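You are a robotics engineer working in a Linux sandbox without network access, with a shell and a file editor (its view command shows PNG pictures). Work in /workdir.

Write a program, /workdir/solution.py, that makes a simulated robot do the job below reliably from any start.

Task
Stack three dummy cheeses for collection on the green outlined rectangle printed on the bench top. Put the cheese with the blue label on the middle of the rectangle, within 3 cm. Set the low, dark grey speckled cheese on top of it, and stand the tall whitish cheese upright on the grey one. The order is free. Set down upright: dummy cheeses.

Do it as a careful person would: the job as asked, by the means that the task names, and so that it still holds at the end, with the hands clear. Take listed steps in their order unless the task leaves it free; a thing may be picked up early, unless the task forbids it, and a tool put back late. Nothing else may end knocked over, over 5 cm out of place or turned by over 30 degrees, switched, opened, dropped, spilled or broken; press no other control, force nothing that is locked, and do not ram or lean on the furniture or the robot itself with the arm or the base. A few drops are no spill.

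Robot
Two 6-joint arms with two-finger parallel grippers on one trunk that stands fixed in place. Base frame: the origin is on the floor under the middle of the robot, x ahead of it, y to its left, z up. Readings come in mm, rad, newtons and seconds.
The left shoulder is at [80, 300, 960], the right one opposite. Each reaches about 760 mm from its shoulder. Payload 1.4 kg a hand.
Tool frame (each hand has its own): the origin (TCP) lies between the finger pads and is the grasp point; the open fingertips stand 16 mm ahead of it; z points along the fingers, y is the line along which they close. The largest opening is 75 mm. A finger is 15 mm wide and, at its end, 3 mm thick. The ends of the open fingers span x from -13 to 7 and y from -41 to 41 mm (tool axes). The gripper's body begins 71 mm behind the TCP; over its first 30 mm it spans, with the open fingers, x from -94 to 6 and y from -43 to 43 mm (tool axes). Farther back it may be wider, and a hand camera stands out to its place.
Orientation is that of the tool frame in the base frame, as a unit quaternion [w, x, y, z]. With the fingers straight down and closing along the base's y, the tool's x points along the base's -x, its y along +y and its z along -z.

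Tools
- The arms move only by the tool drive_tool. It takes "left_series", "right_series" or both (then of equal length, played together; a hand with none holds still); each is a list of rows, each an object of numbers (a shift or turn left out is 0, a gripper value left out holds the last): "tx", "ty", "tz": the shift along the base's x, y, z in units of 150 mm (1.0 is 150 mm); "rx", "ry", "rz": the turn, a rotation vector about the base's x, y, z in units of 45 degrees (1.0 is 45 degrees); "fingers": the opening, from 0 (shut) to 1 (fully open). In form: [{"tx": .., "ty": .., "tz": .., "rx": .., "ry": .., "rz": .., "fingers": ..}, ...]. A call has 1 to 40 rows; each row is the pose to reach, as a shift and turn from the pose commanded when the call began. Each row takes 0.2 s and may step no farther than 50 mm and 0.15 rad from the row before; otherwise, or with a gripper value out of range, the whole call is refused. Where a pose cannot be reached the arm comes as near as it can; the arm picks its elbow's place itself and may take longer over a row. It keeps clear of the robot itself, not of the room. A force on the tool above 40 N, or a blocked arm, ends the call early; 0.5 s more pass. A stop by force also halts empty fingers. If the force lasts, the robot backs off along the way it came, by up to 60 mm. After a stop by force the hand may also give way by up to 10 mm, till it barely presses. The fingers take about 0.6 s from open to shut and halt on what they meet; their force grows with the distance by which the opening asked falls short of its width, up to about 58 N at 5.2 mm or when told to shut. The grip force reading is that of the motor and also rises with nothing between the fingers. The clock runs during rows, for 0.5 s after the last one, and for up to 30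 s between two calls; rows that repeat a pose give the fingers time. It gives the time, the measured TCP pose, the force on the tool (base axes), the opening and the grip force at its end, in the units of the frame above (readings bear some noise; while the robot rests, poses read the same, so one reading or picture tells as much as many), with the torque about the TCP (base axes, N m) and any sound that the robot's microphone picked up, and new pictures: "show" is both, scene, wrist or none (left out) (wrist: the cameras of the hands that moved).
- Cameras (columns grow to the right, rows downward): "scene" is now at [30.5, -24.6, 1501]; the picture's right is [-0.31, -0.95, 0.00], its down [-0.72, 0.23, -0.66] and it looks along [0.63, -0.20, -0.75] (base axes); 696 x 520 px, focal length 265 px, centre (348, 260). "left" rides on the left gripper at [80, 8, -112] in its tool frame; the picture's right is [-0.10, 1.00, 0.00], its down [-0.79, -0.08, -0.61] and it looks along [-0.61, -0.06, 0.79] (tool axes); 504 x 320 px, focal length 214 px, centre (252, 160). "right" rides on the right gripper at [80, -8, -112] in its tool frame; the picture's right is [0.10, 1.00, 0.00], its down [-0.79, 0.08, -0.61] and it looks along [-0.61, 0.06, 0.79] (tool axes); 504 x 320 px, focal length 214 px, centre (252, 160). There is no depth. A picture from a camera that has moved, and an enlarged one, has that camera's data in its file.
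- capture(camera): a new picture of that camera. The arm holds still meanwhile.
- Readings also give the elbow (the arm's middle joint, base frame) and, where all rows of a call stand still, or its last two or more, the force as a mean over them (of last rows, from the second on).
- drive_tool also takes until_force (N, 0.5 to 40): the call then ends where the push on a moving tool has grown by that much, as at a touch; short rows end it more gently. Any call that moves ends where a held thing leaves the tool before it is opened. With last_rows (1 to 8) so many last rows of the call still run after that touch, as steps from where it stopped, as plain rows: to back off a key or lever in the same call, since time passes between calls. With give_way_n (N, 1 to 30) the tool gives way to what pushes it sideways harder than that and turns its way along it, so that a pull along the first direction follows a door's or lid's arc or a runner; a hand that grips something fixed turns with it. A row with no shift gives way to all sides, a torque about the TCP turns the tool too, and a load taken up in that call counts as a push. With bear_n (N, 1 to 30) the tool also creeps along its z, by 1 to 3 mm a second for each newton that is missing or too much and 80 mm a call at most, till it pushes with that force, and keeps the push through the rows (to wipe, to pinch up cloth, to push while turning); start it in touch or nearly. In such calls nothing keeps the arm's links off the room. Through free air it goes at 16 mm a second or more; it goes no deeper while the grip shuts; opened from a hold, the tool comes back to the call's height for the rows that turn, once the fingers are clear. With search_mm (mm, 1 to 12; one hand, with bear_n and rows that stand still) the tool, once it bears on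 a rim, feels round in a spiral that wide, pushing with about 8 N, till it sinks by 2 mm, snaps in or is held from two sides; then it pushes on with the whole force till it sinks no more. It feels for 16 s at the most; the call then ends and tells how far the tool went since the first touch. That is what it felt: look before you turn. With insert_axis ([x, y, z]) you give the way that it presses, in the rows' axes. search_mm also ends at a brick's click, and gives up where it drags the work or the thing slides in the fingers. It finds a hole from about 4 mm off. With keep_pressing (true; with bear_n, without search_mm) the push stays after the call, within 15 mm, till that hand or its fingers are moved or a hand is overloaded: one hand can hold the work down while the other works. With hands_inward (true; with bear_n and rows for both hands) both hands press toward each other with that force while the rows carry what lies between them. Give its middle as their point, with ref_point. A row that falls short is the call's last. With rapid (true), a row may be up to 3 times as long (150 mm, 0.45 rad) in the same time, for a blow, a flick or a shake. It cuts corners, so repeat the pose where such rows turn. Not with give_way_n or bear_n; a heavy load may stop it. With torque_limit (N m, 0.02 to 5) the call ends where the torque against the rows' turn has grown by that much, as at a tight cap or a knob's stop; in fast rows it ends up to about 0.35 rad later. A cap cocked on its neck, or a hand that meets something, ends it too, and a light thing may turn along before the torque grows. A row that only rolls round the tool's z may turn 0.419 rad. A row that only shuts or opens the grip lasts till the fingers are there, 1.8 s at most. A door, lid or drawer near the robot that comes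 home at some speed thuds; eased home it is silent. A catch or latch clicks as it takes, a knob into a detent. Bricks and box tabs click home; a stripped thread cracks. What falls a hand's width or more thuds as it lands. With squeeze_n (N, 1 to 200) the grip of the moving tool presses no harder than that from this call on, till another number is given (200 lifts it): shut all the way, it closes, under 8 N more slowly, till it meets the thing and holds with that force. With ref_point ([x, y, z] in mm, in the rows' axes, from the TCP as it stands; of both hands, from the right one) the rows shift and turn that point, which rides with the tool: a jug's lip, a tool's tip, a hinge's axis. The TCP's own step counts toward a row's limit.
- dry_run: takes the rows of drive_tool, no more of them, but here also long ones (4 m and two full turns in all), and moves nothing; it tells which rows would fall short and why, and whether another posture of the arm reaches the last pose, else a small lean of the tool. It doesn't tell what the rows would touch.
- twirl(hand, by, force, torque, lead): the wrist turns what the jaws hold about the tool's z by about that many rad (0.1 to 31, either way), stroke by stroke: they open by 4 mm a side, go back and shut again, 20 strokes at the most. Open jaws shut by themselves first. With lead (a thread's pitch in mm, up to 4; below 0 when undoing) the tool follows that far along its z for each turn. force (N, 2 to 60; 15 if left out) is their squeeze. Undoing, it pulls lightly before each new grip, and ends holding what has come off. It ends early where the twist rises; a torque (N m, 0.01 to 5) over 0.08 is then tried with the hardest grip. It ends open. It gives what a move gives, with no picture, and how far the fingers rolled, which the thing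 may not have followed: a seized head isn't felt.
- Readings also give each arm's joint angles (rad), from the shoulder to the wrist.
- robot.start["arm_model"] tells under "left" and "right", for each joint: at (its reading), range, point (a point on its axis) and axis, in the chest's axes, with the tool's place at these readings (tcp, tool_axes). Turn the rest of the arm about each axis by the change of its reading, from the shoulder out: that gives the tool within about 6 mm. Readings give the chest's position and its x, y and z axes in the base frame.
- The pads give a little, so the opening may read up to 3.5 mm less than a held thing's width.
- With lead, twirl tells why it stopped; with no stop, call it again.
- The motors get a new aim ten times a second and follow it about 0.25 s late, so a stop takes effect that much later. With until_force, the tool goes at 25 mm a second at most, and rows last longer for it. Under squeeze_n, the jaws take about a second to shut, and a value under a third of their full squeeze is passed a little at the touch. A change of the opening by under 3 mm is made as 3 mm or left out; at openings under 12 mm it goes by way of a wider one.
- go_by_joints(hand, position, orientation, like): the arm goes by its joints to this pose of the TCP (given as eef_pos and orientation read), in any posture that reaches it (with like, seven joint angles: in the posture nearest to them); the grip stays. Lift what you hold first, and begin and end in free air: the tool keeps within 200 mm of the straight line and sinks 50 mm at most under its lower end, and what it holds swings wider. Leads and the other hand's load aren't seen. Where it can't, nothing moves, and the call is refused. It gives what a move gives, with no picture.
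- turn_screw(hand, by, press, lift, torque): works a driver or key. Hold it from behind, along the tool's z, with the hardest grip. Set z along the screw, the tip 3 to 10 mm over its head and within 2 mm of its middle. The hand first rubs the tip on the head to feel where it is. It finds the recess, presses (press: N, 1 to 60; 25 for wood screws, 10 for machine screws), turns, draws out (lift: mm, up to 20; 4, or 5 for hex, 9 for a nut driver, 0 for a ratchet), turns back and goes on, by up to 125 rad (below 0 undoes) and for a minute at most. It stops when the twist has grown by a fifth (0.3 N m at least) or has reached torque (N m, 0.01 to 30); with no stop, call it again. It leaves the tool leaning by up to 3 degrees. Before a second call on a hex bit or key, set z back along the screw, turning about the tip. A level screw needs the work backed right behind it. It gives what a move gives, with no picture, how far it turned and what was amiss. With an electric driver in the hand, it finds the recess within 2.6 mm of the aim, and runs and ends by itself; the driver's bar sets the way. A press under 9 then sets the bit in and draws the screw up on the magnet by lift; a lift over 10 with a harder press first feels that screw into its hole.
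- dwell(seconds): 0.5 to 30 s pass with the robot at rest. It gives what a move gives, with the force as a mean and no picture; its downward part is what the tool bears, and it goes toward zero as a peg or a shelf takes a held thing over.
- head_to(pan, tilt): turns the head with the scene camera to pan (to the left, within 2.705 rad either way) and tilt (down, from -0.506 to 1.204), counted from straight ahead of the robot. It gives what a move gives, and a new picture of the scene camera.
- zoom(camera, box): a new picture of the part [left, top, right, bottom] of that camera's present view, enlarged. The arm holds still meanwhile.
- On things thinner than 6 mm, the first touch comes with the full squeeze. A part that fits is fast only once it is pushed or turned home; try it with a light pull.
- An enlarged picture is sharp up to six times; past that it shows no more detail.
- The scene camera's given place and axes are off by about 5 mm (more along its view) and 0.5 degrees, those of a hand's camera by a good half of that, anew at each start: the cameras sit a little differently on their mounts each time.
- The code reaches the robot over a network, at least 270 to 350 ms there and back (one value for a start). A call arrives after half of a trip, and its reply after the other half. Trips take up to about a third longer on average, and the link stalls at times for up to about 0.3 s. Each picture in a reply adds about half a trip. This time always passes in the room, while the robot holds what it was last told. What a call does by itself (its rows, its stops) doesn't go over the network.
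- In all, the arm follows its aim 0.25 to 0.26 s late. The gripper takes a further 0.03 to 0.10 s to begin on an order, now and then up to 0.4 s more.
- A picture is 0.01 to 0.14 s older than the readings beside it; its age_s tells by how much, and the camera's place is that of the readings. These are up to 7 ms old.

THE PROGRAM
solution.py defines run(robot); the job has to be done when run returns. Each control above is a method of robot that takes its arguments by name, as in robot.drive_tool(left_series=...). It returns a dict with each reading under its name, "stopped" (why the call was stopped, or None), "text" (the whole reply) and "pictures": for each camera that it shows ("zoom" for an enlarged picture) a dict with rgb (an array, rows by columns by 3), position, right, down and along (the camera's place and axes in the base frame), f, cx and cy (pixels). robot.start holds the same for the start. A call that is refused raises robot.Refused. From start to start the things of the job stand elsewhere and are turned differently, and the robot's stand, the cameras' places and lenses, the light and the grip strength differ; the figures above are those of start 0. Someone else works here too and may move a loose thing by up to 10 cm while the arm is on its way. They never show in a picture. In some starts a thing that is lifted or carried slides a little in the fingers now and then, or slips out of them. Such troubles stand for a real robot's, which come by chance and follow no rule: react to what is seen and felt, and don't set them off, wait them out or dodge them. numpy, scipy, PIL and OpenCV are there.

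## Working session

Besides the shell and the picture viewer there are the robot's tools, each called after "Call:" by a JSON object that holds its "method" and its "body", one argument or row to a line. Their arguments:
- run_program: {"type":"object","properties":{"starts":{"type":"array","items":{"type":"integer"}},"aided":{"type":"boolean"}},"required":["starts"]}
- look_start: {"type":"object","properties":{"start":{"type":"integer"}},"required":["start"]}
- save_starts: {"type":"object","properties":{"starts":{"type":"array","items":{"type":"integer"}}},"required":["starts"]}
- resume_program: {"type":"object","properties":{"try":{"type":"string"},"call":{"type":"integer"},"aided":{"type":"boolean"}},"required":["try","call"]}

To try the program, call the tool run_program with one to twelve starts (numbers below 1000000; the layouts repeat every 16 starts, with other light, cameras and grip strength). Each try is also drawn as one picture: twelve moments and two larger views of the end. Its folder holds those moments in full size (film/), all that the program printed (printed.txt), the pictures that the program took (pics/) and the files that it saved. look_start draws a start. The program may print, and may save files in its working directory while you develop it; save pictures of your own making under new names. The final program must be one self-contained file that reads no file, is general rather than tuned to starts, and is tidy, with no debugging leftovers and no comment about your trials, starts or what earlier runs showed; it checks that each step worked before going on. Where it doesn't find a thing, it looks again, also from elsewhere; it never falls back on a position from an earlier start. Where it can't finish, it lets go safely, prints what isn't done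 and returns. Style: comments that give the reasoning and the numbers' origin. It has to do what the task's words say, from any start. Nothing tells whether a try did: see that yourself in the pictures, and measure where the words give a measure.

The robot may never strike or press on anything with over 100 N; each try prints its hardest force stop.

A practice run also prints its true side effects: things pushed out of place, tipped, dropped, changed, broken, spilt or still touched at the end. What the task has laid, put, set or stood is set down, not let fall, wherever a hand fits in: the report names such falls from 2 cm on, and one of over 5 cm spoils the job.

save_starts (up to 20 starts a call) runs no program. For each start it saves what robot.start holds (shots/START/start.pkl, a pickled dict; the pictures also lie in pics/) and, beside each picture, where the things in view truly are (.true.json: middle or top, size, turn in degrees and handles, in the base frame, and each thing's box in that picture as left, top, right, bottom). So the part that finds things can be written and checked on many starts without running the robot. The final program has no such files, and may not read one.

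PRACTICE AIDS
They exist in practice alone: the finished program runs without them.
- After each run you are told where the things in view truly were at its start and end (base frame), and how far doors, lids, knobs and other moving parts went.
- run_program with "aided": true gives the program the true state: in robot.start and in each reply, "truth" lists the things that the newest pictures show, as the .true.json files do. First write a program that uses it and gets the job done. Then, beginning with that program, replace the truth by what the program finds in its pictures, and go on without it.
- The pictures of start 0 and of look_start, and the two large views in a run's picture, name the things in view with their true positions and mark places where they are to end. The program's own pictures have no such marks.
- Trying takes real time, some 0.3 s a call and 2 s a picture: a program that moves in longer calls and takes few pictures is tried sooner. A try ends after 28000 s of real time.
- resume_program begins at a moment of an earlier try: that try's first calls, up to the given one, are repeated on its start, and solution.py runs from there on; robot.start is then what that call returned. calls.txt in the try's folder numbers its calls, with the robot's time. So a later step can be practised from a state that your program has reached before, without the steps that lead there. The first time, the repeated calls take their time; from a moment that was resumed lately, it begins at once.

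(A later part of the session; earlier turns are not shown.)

```bash
cd /workdir/dev; ls; wc -l src/*; cat src/a_view.py src/b_cheese.py
```

```text
base0.py
clean.py
clean_old.py
data.py
e1.py
e2.py
e3.py
e4.py
ed.py
heads.pkl
kin.py
mk.sh
mont.py
new.py
old16.py
pk.sh
pnp.py
pnp2.py
set.pkl
show.py
src
src_og
src_v16
src_v19
src_v24
sum.sh
t1.py
t10.py
t11.py
t12.py
t13.py
t14.py
t15.py
t16.py
t17.py
t18.py
t19.py
t2.py
t20.py
t21.py
t22.py
t23.py
t24.py
t25.py
t26.py
t27.py
t28.py
t29.py
t3.py
t30.py
t31.py
t32.py
t33.py
t34.py
t35.py
t36.py
t37.py
t38.py
t39.py
t4.py
t40.py
t41.py
t42.py
t43.py
t44.py
t5.py
t6.py
t7.py
t8.py
t9.py
v1.py
v2.py
variants.py
  198 src/a_view.py
  320 src/b_cheese.py
  295 src/c_hand.py
  234 src/d_plan.py
  342 src/e_job.py
   94 src/x_aided.py
   61 src/x_dev.py
   23 src/x_drop.py
   16 src/x_far.py
   22 src/x_hide.py
   13 src/x_reach.py
    6 src/x_resume.py
   18 src/x_scramble.py
    4 src/x_stop.py
   12 src/x_turn.py
 1658 total
"""Stack the blue-labelled, the grey and the tall dummy cheese on the green rectangle.

The head camera finds the rectangle and the cheeses. The arms' readings are off by some degrees,
so each hand is first calibrated on the rectangle and then steers the last stretch by its own camera.
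After every move the head looks again, and the next move follows from what it sees; that also
deals with a cheese that has slipped or that someone has moved. Lengths are in mm, angles in rad.
"""
import collections
import contextlib
import itertools

import cv2
import numpy as np
from scipy import ndimage
from scipy.optimize import least_squares
from scipy.spatial.transform import Rotation

UP = np.array([0.0, 0.0, 1.0])


# ---------------------------------------------------------------- pictures

def turn(vector):
    """The matrix (or matrices) of a rotation vector (or several)."""
    return Rotation.from_rotvec(np.reshape(vector, (-1, 3))).as_matrix().reshape(*np.shape(vector), 3)


def heading(angle):
    """The level unit vector at an angle from the base's x."""
    return np.stack([np.cos(angle), np.sin(angle), np.zeros_like(angle)], -1)


def unit(vectors):
    return vectors / np.maximum(np.linalg.norm(vectors, axis=-1, keepdims=True), 1e-9)


def grid(*axes):
    """All combinations of the given values, one to a row."""
    return np.array(list(itertools.product(*axes)), float)


def around(points, margin):
    """The corners of a cube about each of some points."""
    return (np.reshape(points, (-1, 1, 3)) + grid(*[(-margin, margin)] * 3)).reshape(-1, 3)


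def blur(image, sigma):
    return cv2.GaussianBlur(image, (0, 0), max(sigma, 0.3))


def disc(width):
    return cv2.getStructuringElement(cv2.MORPH_ELLIPSE, (max(3, int(width) | 1),) * 2)


def sample(image, pixels, outside=0.0):
    """A one-channel image's values at (column, row) places."""
    return ndimage.map_coordinates(image, [pixels[..., 1], pixels[..., 0]], order=1, cval=outside)


class View:
    """A picture with its pinhole camera."""

    def __init__(self, picture):
        self.rgb = np.asarray(picture["rgb"], np.float32)
        self.at = np.array(picture["position"], float)
        self.axes = np.array([picture["right"], picture["down"], picture["along"]], float)
        self.f = picture["f"]
        # The camera's centre counts from the picture's edge, arrays from a pixel's middle.
        self.centre = np.array([picture["cx"], picture["cy"]]) - 0.5
        self.layers = None  # what rind_edges derives from the picture, kept for its next call

    def correct(self, rotation, pivot, shift=0.0):
        """Turn the camera about a point, then shift it."""
        self.at = pivot + rotation @ (self.at - pivot) + shift
        self.axes = self.axes @ rotation.T
        return self

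    def pixel(self, points):
        seen = (points - self.at) @ self.axes.T
        return self.centre + self.f * seen[..., :2] / np.maximum(seen[..., 2:], 1.0)

    def ray(self, pixels):
        flat = (np.asarray(pixels) - self.centre) / self.f
        return flat @ self.axes[:2] + self.axes[2]

    def on_level(self, pixels, height):
        ray = self.ray(pixels)
        return self.at + ray * (height - self.at[2]) / ray[..., 2:]

    def scale(self, point):
        """Pixels to the millimetre at a point."""
        return self.f / max((point - self.at) @ self.axes[2], 1.0)

    def holds(self, pixels, border=2):
        return np.all((pixels > border) & (pixels < np.array(self.rgb.shape[1::-1]) - 1 - border), -1)


def zoom(robot, camera, whole, points):
    """An enlarged picture of the part of a camera's whole view that holds some points."""
    size = np.array(whole.rgb.shape[1::-1], float)
    pixels = np.clip(whole.pixel(points), 0, size)
    # Keep the picture's shape; past six times it shows no more.
    box = size * np.clip((np.ptp(pixels, axis=0) / size).max(), 1 / 6, 1)
    corner = np.clip((pixels.min(0) + pixels.max(0) - box) / 2, 0, size - box)
    return robot.zoom(camera=camera, box=np.rint(np.r_[corner, corner + box]).astype(int).tolist())["pictures"]["zoom"]


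# ----------------------------------------------------------- the rectangle

# The printed outline measures 210 x 160 mm between the middles of its 4 mm lines.
# Being flat and of known size, it is also the gauge for the bench's height and the hands' errors.
MARK_HALF = np.array([105.0, 80.0])
MARK_LINE = 4.0


def outline_samples(count=24):
    """Points on the outline, clear of its corners, and the line's direction at each."""
    corners = np.c_[MARK_HALF * [(1, 1), (-1, 1), (-1, -1), (1, -1)], np.zeros(4)]
    sides = np.roll(corners, -1, 0) - corners
    points = corners[:, None] + np.linspace(0.06, 0.94, count)[:, None] * sides[:, None]
    return points.reshape(-1, 3), np.repeat(unit(sides), count, 0)


OUTLINE, OUTLINE_WAY = outline_samples()


def green_ink(view, scale):
    """How much each pixel looks like a thin green line on a pale, plain ground (0 to 1)."""
    light = np.log(blur(view.rgb, 0.6) + 10)
    ground = cv2.morphologyEx(light, cv2.MORPH_CLOSE, disc(2 * MARK_LINE * scale + 5))
    red, green, _ = np.moveaxis(ground - light, -1, 0)
    # Green ink takes up to a third less of the green than of the red; grey lines take both alike.
    # The cameras smear colour more than brightness, so colour only gates the line.
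    ink = red * np.clip(8 * blur(red - green, 1.5) / (blur(red, 1.5) + 0.02), 0, 1)
    pale = (ground.min(-1) > np.log(90)) & (np.ptp(ground, axis=-1) < 0.35)
    return np.tanh(3 * ink) * pale


def fit_outline(view, ink, rotation, middle):
    """Pull a guessed pose of the rectangle onto the ink: (share of it on ink, rotation, middle)."""
    width = max(MARK_LINE * view.scale(middle), 2.5)
    share = 0.0
    for span in (3.0, 2.0, 1.4, 1.4):
        points = OUTLINE @ rotation.T
        pixels = view.pixel(middle + points)
        across = unit(view.pixel(middle + points + OUTLINE_WAY @ rotation.T) - pixels)[:, ::-1] * [1, -1]
        steps = np.linspace(-span * width, span * width, 41)
        profile = sample(ink, pixels[:, None] + steps[:, None] * across[:, None])
        found = (profile.max(1) > 0.2) & view.holds(pixels, width)
        if found.sum() < 20:
            return 0.0, rotation, middle
        weight = np.maximum(profile - 0.5 * profile.max(1, keepdims=True), 0)[found]
        lines = pixels[found] + across[found] * (weight @ steps / weight.sum(1))[:, None]

        def misses(change):
            moved = view.pixel(middle + change[3:] + points[found] @ turn(change[:3]).T)
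            # The small pull toward no change only matters where whole sides are hidden.
            return np.r_[((moved - lines) * across[found]).sum(1), 10 * change[:3], 0.03 * change[3:]]

        fit = least_squares(misses, np.zeros(6), loss="cauchy", f_scale=0.1 * span * width,
                            x_scale=[0.01] * 3 + [1] * 3)
        rotation, middle = turn(fit.x[:3]) @ rotation, middle + fit.x[3:]
        share = np.sum(np.abs(fit.fun[:-6]) < 0.25 * width) / len(OUTLINE)
    return share, rotation, middle


def search_outline(view):
    """Find the rectangle anywhere within the arms' reach in a head picture, as fit_outline gives it."""
    ink = green_ink(view, view.f / 800)
    cell = 4.0
    xs, ys = np.arange(100, 950, cell), np.arange(-750, 750, cell)
    guesses = []
    # Work benches are about this high; the fit then gets the height from the outline's size.
    for height in (870, 900, 930, 960, 990):
        places = np.stack([*np.meshgrid(xs, ys, indexing="ij"), np.full((len(xs), len(ys)), height)], -1)
        plan = blur(sample(ink, view.pixel(places)), 1.0)
        for yaw in np.radians(np.arange(0, 180, 4)):
            stencil = np.zeros((71, 71), np.float32)
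            cells = np.rint((OUTLINE @ turn(yaw * UP).T)[:, :2] / cell).astype(int) + 35
            stencil[cells[:, 0], cells[:, 1]] = 1
            match = cv2.filter2D(plan, -1, stencil, borderType=cv2.BORDER_CONSTANT)
            guesses.append((match.max(), yaw, places.reshape(-1, 3)[match.argmax()]))
    guesses.sort(key=lambda guess: -guess[0])
    return max((fit_outline(view, ink, turn(yaw * UP), middle) for _, yaw, middle in guesses[:4]),
               key=lambda fit: fit[0])


def sight_outline(view, rotation, middle, tcp):
    """Find the rectangle in a hand's picture, which may be off by some degrees about the TCP."""
    ink = green_ink(view, 1.5 * view.scale(middle))
    errors = grid(*[np.radians(np.arange(-9, 10, 1.5))] * 3, *[(-8, 0, 8)] * 3)
    turns = turn(errors[:, :3])
    middles = tcp + turns @ (middle - tcp) + errors[:, 3:]
    points = middles[:, None] + OUTLINE[::3] @ np.swapaxes(turns @ rotation, 1, 2)
    match = sample(blur(cv2.dilate(ink, disc(5)), 2.0), view.pixel(points)).sum(1)
    return max((fit_outline(view, ink, turns[i] @ rotation, middles[i]) for i in np.argsort(-match)[:40:4]),
               key=lambda fit: fit[0])



# ----------------------------------------------------------------- cheeses

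def barrel(side, up):
    """Points on a round body whose axis is plumb or level, from (radius, height over its middle) along its side."""
    radius, height = np.array(side, float).T[..., None, None]
    ring = heading(np.linspace(0, 2 * np.pi, 32, endpoint=False))
    if abs(up[2]) < 0.5:
        ring = ring @ [UP, np.cross(up, UP), up]
    # Outlines lie a millimetre or two low, whichever way up the body is.
    low = (height[0] + height[-1]) / 2
    return (radius * ring + (height - low) * up + low * UP).reshape(-1, 3)


# The dummies' sizes in mm. grip is the TCP's height over the base: a little over the middle, so that
# a cheese hangs level and the fingertips stay over its base. The sides were fitted to outlines in pictures.
Kind = collections.namedtuple("Kind", "name radius height grip side")
BLUE = Kind("blue-labelled", 30, 36, 22, ((29, -19.4), (30.7, -14), (30.7, -4), (29, 8), (26.5, 14.7), (14, 18)))
GREY = Kind("grey", 31, 34, 22, ((30, -18.8), (31.6, -14), (31.6, -5), (30, 6), (28.2, 12), (25, 15.2)))
TALL = Kind("tall", 26, 58, 35, ((25, -30.4), (26.7, -25), (26.7, -9), (25.2, 11), (23, 24.3), (17, 28.4)))
STACK = (BLUE, GREY, TALL)
SHOULDER = 12.0  # the radius to which a cheese's top edge is rounded


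class Cheese:
    """A cheese at a place, with its top toward up. match is the share of its outline that a picture bore out."""

    def __init__(self, kind, middle, up=UP, match=0.0):
        self.kind, self.middle, self.up, self.match = kind, np.array(middle, float), up, match
        self.tipped, self.lying = up[2] < 0.5, abs(up[2]) < 0.5
        self.radius, self.height, self.grip = kind.radius, kind.height, kind.grip
        if self.lying:
            # From above it then is an oblong, with corners rounded off by 3 mm.
            self.radius = np.hypot(kind.radius, kind.height / 2) - 3
            self.height, self.grip = 2 * kind.radius, kind.radius
        self.base, self.top = self.middle[2] + np.array([-0.5, 0.5]) * self.height
        self.skin = self.middle + barrel(kind.side, up)

    def moved(self, by, match=0.0):
        return Cheese(self.kind, self.middle + by, self.up, match)

    def distance(self, point):
        """How far a point (or several) lies from the cheese's axis."""
        return np.linalg.norm((point - self.middle)[..., :2], axis=-1)

    def gap(self, points):
        """How far some points lie from the cheese's side or top; below 0, how far inside."""
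        beside, above = self.distance(points) - self.radius + SHOULDER, points[..., 2] - self.top + SHOULDER
        return np.where((beside > 0) & (above > 0), np.hypot(beside, above), np.maximum(beside, above)) - SHOULDER

    def is_over(self, other):
        return self.distance(other.middle) < other.radius and self.base > other.middle[2]

    def in_line(self, eye, point):
        """Whether an eye sees a point nearer to this cheese's middle than it could see another's."""
        return np.linalg.norm(np.cross(unit(point - eye), self.middle - eye)) < 22

    def silhouette(self, view):
        return cv2.convexHull(view.pixel(self.skin).astype(np.float32))[:, 0]

    def rim(self, view, count=64):
        """Evenly spread pixels on the silhouette, and the way out of it at each."""
        corners = self.silhouette(view)
        corners = np.r_[corners, corners[:1]]
        along = np.r_[0, np.cumsum(np.linalg.norm(np.diff(corners, axis=0), axis=1))]
        places = np.linspace(0, along[-1], count, endpoint=False)
        pixels = np.stack([np.interp(places, along, values) for values in corners.T], -1)
        return pixels, unit(np.roll(pixels, -1, 0) - np.roll(pixels, 1, 0))[:, ::-1] * [1, -1]

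    def mask(self, view):
        blank = np.zeros(view.rgb.shape[:2], np.uint8)
        return cv2.fillConvexPoly(blank, np.rint(self.silhouette(view)).astype(np.int32), 1)

    def unhidden(self, view, others):
        """The part of a picture in which no other cheese can hide this one."""
        hidden = np.zeros(view.rgb.shape[:2], np.uint8)
        for other in others:
            if np.linalg.norm(other.middle - view.at) < np.linalg.norm(self.middle - view.at):
                hidden |= other.mask(view)
        return 1 - cv2.dilate(hidden, disc(4 * view.scale(self.middle)))


# Edges are looked for on lines across the expected outline, at these millimetres from it.
ACROSS_STEP = 0.4
ACROSS = ACROSS_STEP * np.arange(-75, 76)
# A cheese's true outline scores 0.3 to 0.7, bare bench under 0.2, and a wrong kind's outline under 0.35.
GOOD_MATCH, SURE_MATCH = 0.24, 0.38


def wrinkles_in(light, scale, width):
    """How fast the log of the light changes, per mm, in the direction in which it changes least within a width.

    Wrinkles slope every way, whereas straight lines and edges give nothing.
    """
    down, right = np.gradient(scale * light)
    xx, yy, xy = (blur(product, width * scale) for product in (right * right, down * down, right * down))
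    return np.sqrt(np.maximum((xx + yy) / 2 - np.hypot((xx - yy) / 2, xy), 0))


def band_mean(values, start, end, lines=1):
    """For each place on those lines, the mean of some values from start to end mm farther out, over so many lines."""
    size = (lines, round((end - start) / ACROSS_STEP) + 1)
    return np.roll(ndimage.uniform_filter(values, size, mode="wrap"), -round((start + end) / 2 / ACROSS_STEP), 1)


def rind_edges(view, unhidden, cheese):
    """How much each place across an outline looks like the rind's end: an edge, wrinkled inside, plain outside.

    That holds in any light, whereas a cheese may look darker or paler than the bench.
    """
    scale = view.scale(cheese.middle)
    if view.layers is None:
        light = blur(np.log(view.rgb + 15), max(0.8, 0.35 * scale))
        grey = light.mean(-1)
        # Colour counts threefold, as shadows have none.
        view.layers = np.dstack([3 * light - 2 * grey[..., None], wrinkles_in(grey, scale, 1)]).astype(np.float32)
    pixels, outward = cheese.rim(view)
    lines = pixels[:, None] + scale * ACROSS[:, None] * outward[:, None]
    aside = 0.8 * scale * outward[:, None, ::-1] * [1, -1]
    strip = np.mean([cv2.remap(view.layers, (lines + side * aside).astype(np.float32), None, cv2.INTER_LINEAR,
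                               borderMode=cv2.BORDER_REPLICATE) for side in (-1, 0, 1)], 0)
    hue, wrinkles = strip[..., 0] - strip[..., 1], strip[..., 3]
    slope = np.sqrt((np.gradient(strip[..., :3], ACROSS_STEP, axis=1) ** 2).mean(-1))
    # The hue varies by under 0.25 on a rind; the green lines and the trays are off by over 0.5.
    rind_hued = np.clip(2 - np.abs(hue - np.median(hue[:, ACROSS < -14])) / 0.25, 0, 1)
    # The smoothest parts of a rind have about 0.4 of its usual wrinkles; the cameras' grain gives 0.004.
    wrinkled = 2 * band_mean(wrinkles, -2.4, -2.4, 3) / max(0.4 * np.median(wrinkles[:, ACROSS < -5]), 0.007) - 1
    inside = np.clip(wrinkled, 0, 1) * band_mean(rind_hued, -0.8, -0.8)
    outside = band_mean(slope * ndimage.minimum_filter1d(rind_hued, 7, axis=1), 1.6, 4.0)
    peak = slope / (ndimage.maximum_filter1d(slope, 7, axis=1) + 1e-6)
    # True edges change the light by over 3 % a millimetre.
    edges = peak * inside * np.maximum(slope - outside, 0) / (slope + outside + 0.03)
    seen = view.holds(pixels, 4 * scale) & (sample(unhidden, pixels) > 0)
    return pixels, outward, edges * seen[:, None], seen


def trace_ring(edges):
    """The smooth closed line within 5 mm of the expected outline that gathers most edge: (offsets, strengths)."""
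    near = np.abs(ACROSS) <= 5
    offsets, count = ACROSS[near], len(edges)
    gains = edges[:, near] - 0.006 * offsets ** 2
    bends = 0.15 * (offsets[:, None] - offsets) ** 2
    totals, sources = np.zeros(len(offsets)), []
    # Twice round, keeping the middle, so that the line has no loose ends.
    for gain in np.r_[gains, gains]:
        sources.append((totals - bends).argmax(1))
        totals = (totals - bends).max(1) + gain
    line = [totals.argmax()]
    for source in sources[:0:-1]:
        line.append(source[line[-1]])
    line = np.roll(line[::-1][count // 2:count // 2 + count], count // 2)
    return offsets[line], np.maximum(gains[np.arange(count), line], 0)


def fit_cheese(view, cheese, others, height_known=False):
    """Find a cheese within 14 mm, across the view, of where it is expected. Size or height gives its distance."""
    scale, height = view.scale(cheese.middle), cheese.middle[2]
    unhidden = cheese.unhidden(view, others)

    _, outward, edges, _ = rind_edges(view, unhidden, cheese)
    edges = ndimage.gaussian_filter1d(edges, 3, axis=1)
    sight = unit(cheese.middle - view.at)
    level = unit(np.cross(sight, UP))
    shifts = grid(*[np.arange(-14, 15)] * 2) @ [level, np.cross(sight, level)]
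    offsets = (view.pixel(cheese.middle + shifts) - view.pixel(cheese.middle)) @ outward.T / scale
    places = np.searchsorted(ACROSS[:-1], offsets + np.array([-1.5, 0, 1.5])[:, None, None])
    cheese = cheese.moved(shifts[edges[np.arange(len(edges)), places].sum(-1).max(0).argmax()])

    for _ in range(2):
        pixels, outward, edges, seen = rind_edges(view, unhidden, cheese)
        offsets, strengths = trace_ring(edges)
        extent = (pixels * outward).sum(1) + offsets * view.scale(cheese.middle)

        def misses(shift):
            return ((view.pixel(cheese.skin + shift) @ outward.T).max(0) - extent) / scale

        def errors(shift):
            # The small pull toward no change only matters where most of the outline is hidden.
            return np.r_[np.sqrt(strengths) * misses(shift), 0.01 * shift,
                         height_known * (cheese.middle[2] + shift[2] - height)]

        shift = least_squares(errors, np.zeros(3), loss="soft_l1", f_scale=0.7).x
        borne_out = (strengths / (1 + (misses(shift) / 1.5) ** 4))[seen]
        if len(borne_out) < 20:
            return cheese.moved(0.0)
        # A wrong shape can follow most of an outline, so the weakest fifth counts as much as the whole.
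        weakest = ndimage.uniform_filter1d(borne_out, 13, mode="wrap").min()
        cheese = cheese.moved(shift, (borne_out.mean() + weakest) / 2)
    return cheese


def taper(view, cheese, others):
    """How a fitted cheese's outline narrows: about 1 if toward its supposed top, about -1 if toward the other end."""
    scale, unhidden = view.scale(cheese.middle), cheese.unhidden(view, others)
    both = cheese, Cheese(cheese.kind, cheese.middle, -cheese.up)
    tapers = []
    # A traced outline leans toward the expected one, so each of the two gets its turn.
    for expected in both:
        pixels, outward, edges, _ = rind_edges(view, unhidden, expected)
        offsets, strengths = trace_ring(edges)
        one, other = ((view.pixel(shape.skin) @ outward.T).max(0) / scale for shape in both)
        excess = (pixels * outward).sum(1) / scale + offsets - (one + other) / 2
        # A shift, a change of size and the taper explain the excess; the last is pulled to 1 where little shows.
        parts = np.c_[outward, np.ones(len(outward)), (one - other) / 2]
        tapers.append(least_squares(lambda x: np.r_[np.sqrt(strengths) * (parts @ x - excess), 0.5 * (x[3] - 1)],
                                    np.zeros(4), loss="soft_l1", f_scale=0.5).x[3])
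    return np.mean(tapers)


def label_blue(rgb):
    """Where a picture has the label's strong blue."""
    red, green, blue = np.moveaxis(rgb, -1, 0)
    return (blue > 1.5 * red + 10) & (blue > 1.25 * green + 10)


def wrinkled_patches(view, bare):
    """Cheese-sized patches of pale, wrinkled surface in a head picture, each as bench points behind it.

    bare holds points of the bare bench, which show its colour and the camera's grain.
    """
    scale, bench, bare = view.scale(bare.mean(0)), bare[0, 2], view.pixel(bare)
    wrinkle = wrinkles_in(np.log(blur(view.rgb.mean(-1), 0.7 * scale) + 15), scale, 3)
    tone = np.log(blur(view.rgb, 2 * scale) + 15)
    tone -= [np.median(sample(tone[..., channel], bare)) for channel in range(3)]
    # The cheeses reach 0.01 to 0.09. Trays are more strongly coloured, arms and drawers darker.
    rind = (wrinkle > max(0.007, 2.5 * np.median(sample(wrinkle, bare)))) & (np.ptp(tone, axis=-1) < 0.42)
    cover = blur((rind & (tone.mean(-1) > -1.0) | label_blue(view.rgb)).astype(np.float32), 4 * scale) > 0.5
    # The smallest cheese is 26 mm from middle to rim; lettering and handles are thinner.
    depth = ndimage.distance_transform_edt(cv2.morphologyEx(cover.astype(np.uint8), cv2.MORPH_CLOSE, disc(14 * scale)))
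    depth *= (blur(tone.mean(-1), 13 * scale) > -0.65) / scale
    labels, count = ndimage.label(depth > 19)
    patches = [[] for _ in range(count)]
    while depth.max() > 19:
        column, row = cv2.minMaxLoc(depth)[3]
        patches[labels[row, column] - 1].append((column, row))
        cv2.circle(depth, (column, row), int(18 * scale), 0, -1)
    return [view.on_level(np.array(pixels), bench) for pixels in patches if pixels]


def colours_of(view, cheese, others):
    """A cheese's yellowness (log of red and green over blue), and its shares of label and of other strong colour."""
    inner = cv2.erode(cheese.mask(view), disc(4 * view.scale(cheese.middle))) & cheese.unhidden(view, others)
    rgb = view.rgb[inner > 0]
    if len(rgb) < 50:
        return 0.0, 0.0, 1.0
    red, green, blue = np.log(rgb + 15).T
    label = label_blue(rgb)
    return np.percentile((red + green) / 2 - blue, 70), label.mean(), np.mean(
        ~label & (np.abs(red - green - np.median(red - green)) > 0.17))


# The ways in which the cheeses can stand on one another, from the top down.
PILES = [pile for count in (1, 2, 3) for pile in itertools.permutations(STACK, count) if TALL not in pile[1:]]


def fit_pile(view, kinds, up, behind, others, fallen):
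    """The pile of these kinds that stands before a bench point, as (cheese, yellowness); None if it doesn't."""
    pile, yellows = [], []
    for index, kind in enumerate(kinds):
        shape = Cheese(kind, np.zeros(3), up)
        level = behind[2] + sum(lower.height for lower in kinds[index + 1:]) + shape.height / 2
        guess = np.r_[pile[-1].middle[:2], level] if pile else view.on_level(view.pixel(behind), level)
        seen = fit_cheese(view, shape.moved(guess), pile + others, height_known=bool(pile))
        if kind in fallen and len(kinds) == 1 and seen.match > GOOD_MATCH and taper(view, seen, others) < 0:
            seen = fit_cheese(view, Cheese(kind, seen.middle, -up), others)
        # The top one's size gives its height to about 4 mm, which tells the storey; the storey then gives it exactly.
        if seen.match < GOOD_MATCH or abs(seen.middle[2] - level) > 17:
            return None
        cheese = Cheese(kind, view.on_level(view.pixel(seen.middle), level), seen.up, seen.match)
        yellow, label, foreign = colours_of(view, cheese, pile + others)
        # Where nothing covers it, the label fills 9 to 20 % of its cheese.
        if foreign > 0.06 or not (pile[-1].is_over(cheese) if pile else (label > 0.03) == (kind is BLUE)):
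            return None
        pile, yellows = pile + [cheese], yellows + [yellow]
    return list(zip(pile, yellows))


def piles_in(view, patch, fallen):
    """The piles that may stand in a patch. The kinds that have fallen may also be upside down or on their side."""
    def fits(shapes):
        return [pile for kinds, up in shapes for behind in patch
                if len(kinds) + len(known) <= 3 and (pile := fit_pile(view, kinds, up, behind, known, fallen))]

    piles, known = [], []
    while True:
        new = fits((kinds, UP) for kinds in PILES)
        standing = max([GOOD_MATCH] + [top.match for (top, _), *_ in new])
        if standing < SURE_MATCH:
            lying = fits(((kind,), up) for kind in fallen for up in heading(np.radians(np.arange(0, 180, 10))))
            # One of so many outlines always fits fairly well, so it has to fit clearly better.
            new += [pile for pile in lying if pile[0][0].match > standing + 0.08]
        if not new:
            return piles
        piles += new
        # The surest pile may hide part of another, so the rest of the patch is searched again.
        known += [cheese for cheese, _ in max(new, key=lambda pile: sum(cheese.match for cheese, _ in pile))]
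        patch = [behind for behind in patch if not any(cheese.in_line(view.at, behind) for cheese in known)]


def choose_piles(piles, eye):
    """The three cheeses by kind, from the piles that best explain what an eye sees; None unless all show."""
    def clash(one, other):
        """Whether two piles claim the same part of the picture, or of the bench (beyond 6 mm of error)."""
        return any(a.in_line(eye, b.middle) or a.distance(b.middle) < a.radius + b.radius - 6
                   for a, _ in one for b, _ in other)

    best, most = None, 0.0
    for choice in (choice for count in (1, 2, 3) for choice in itertools.combinations(piles, count)):
        members = sum(choice, [])
        yellow = {cheese.kind: value for cheese, value in members}
        if not len(members) == len(yellow) == 3:
            continue
        # Whatever the light, the labelled cheese is yellower than the other two by 0.09 or more.
        # That names a covered one, and keeps the unlabelled yellow cheeses from passing for grey or white.
        contrast = yellow[BLUE] - max(yellow[GREY], yellow[TALL])
        worth = sum(cheese.match for cheese, _ in members) + 2 * contrast
        if contrast > 0.05 and worth > most and not any(clash(*pair) for pair in itertools.combinations(choice, 2)):
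            best, most = {cheese.kind: cheese for cheese, _ in members}, worth
    return best
```

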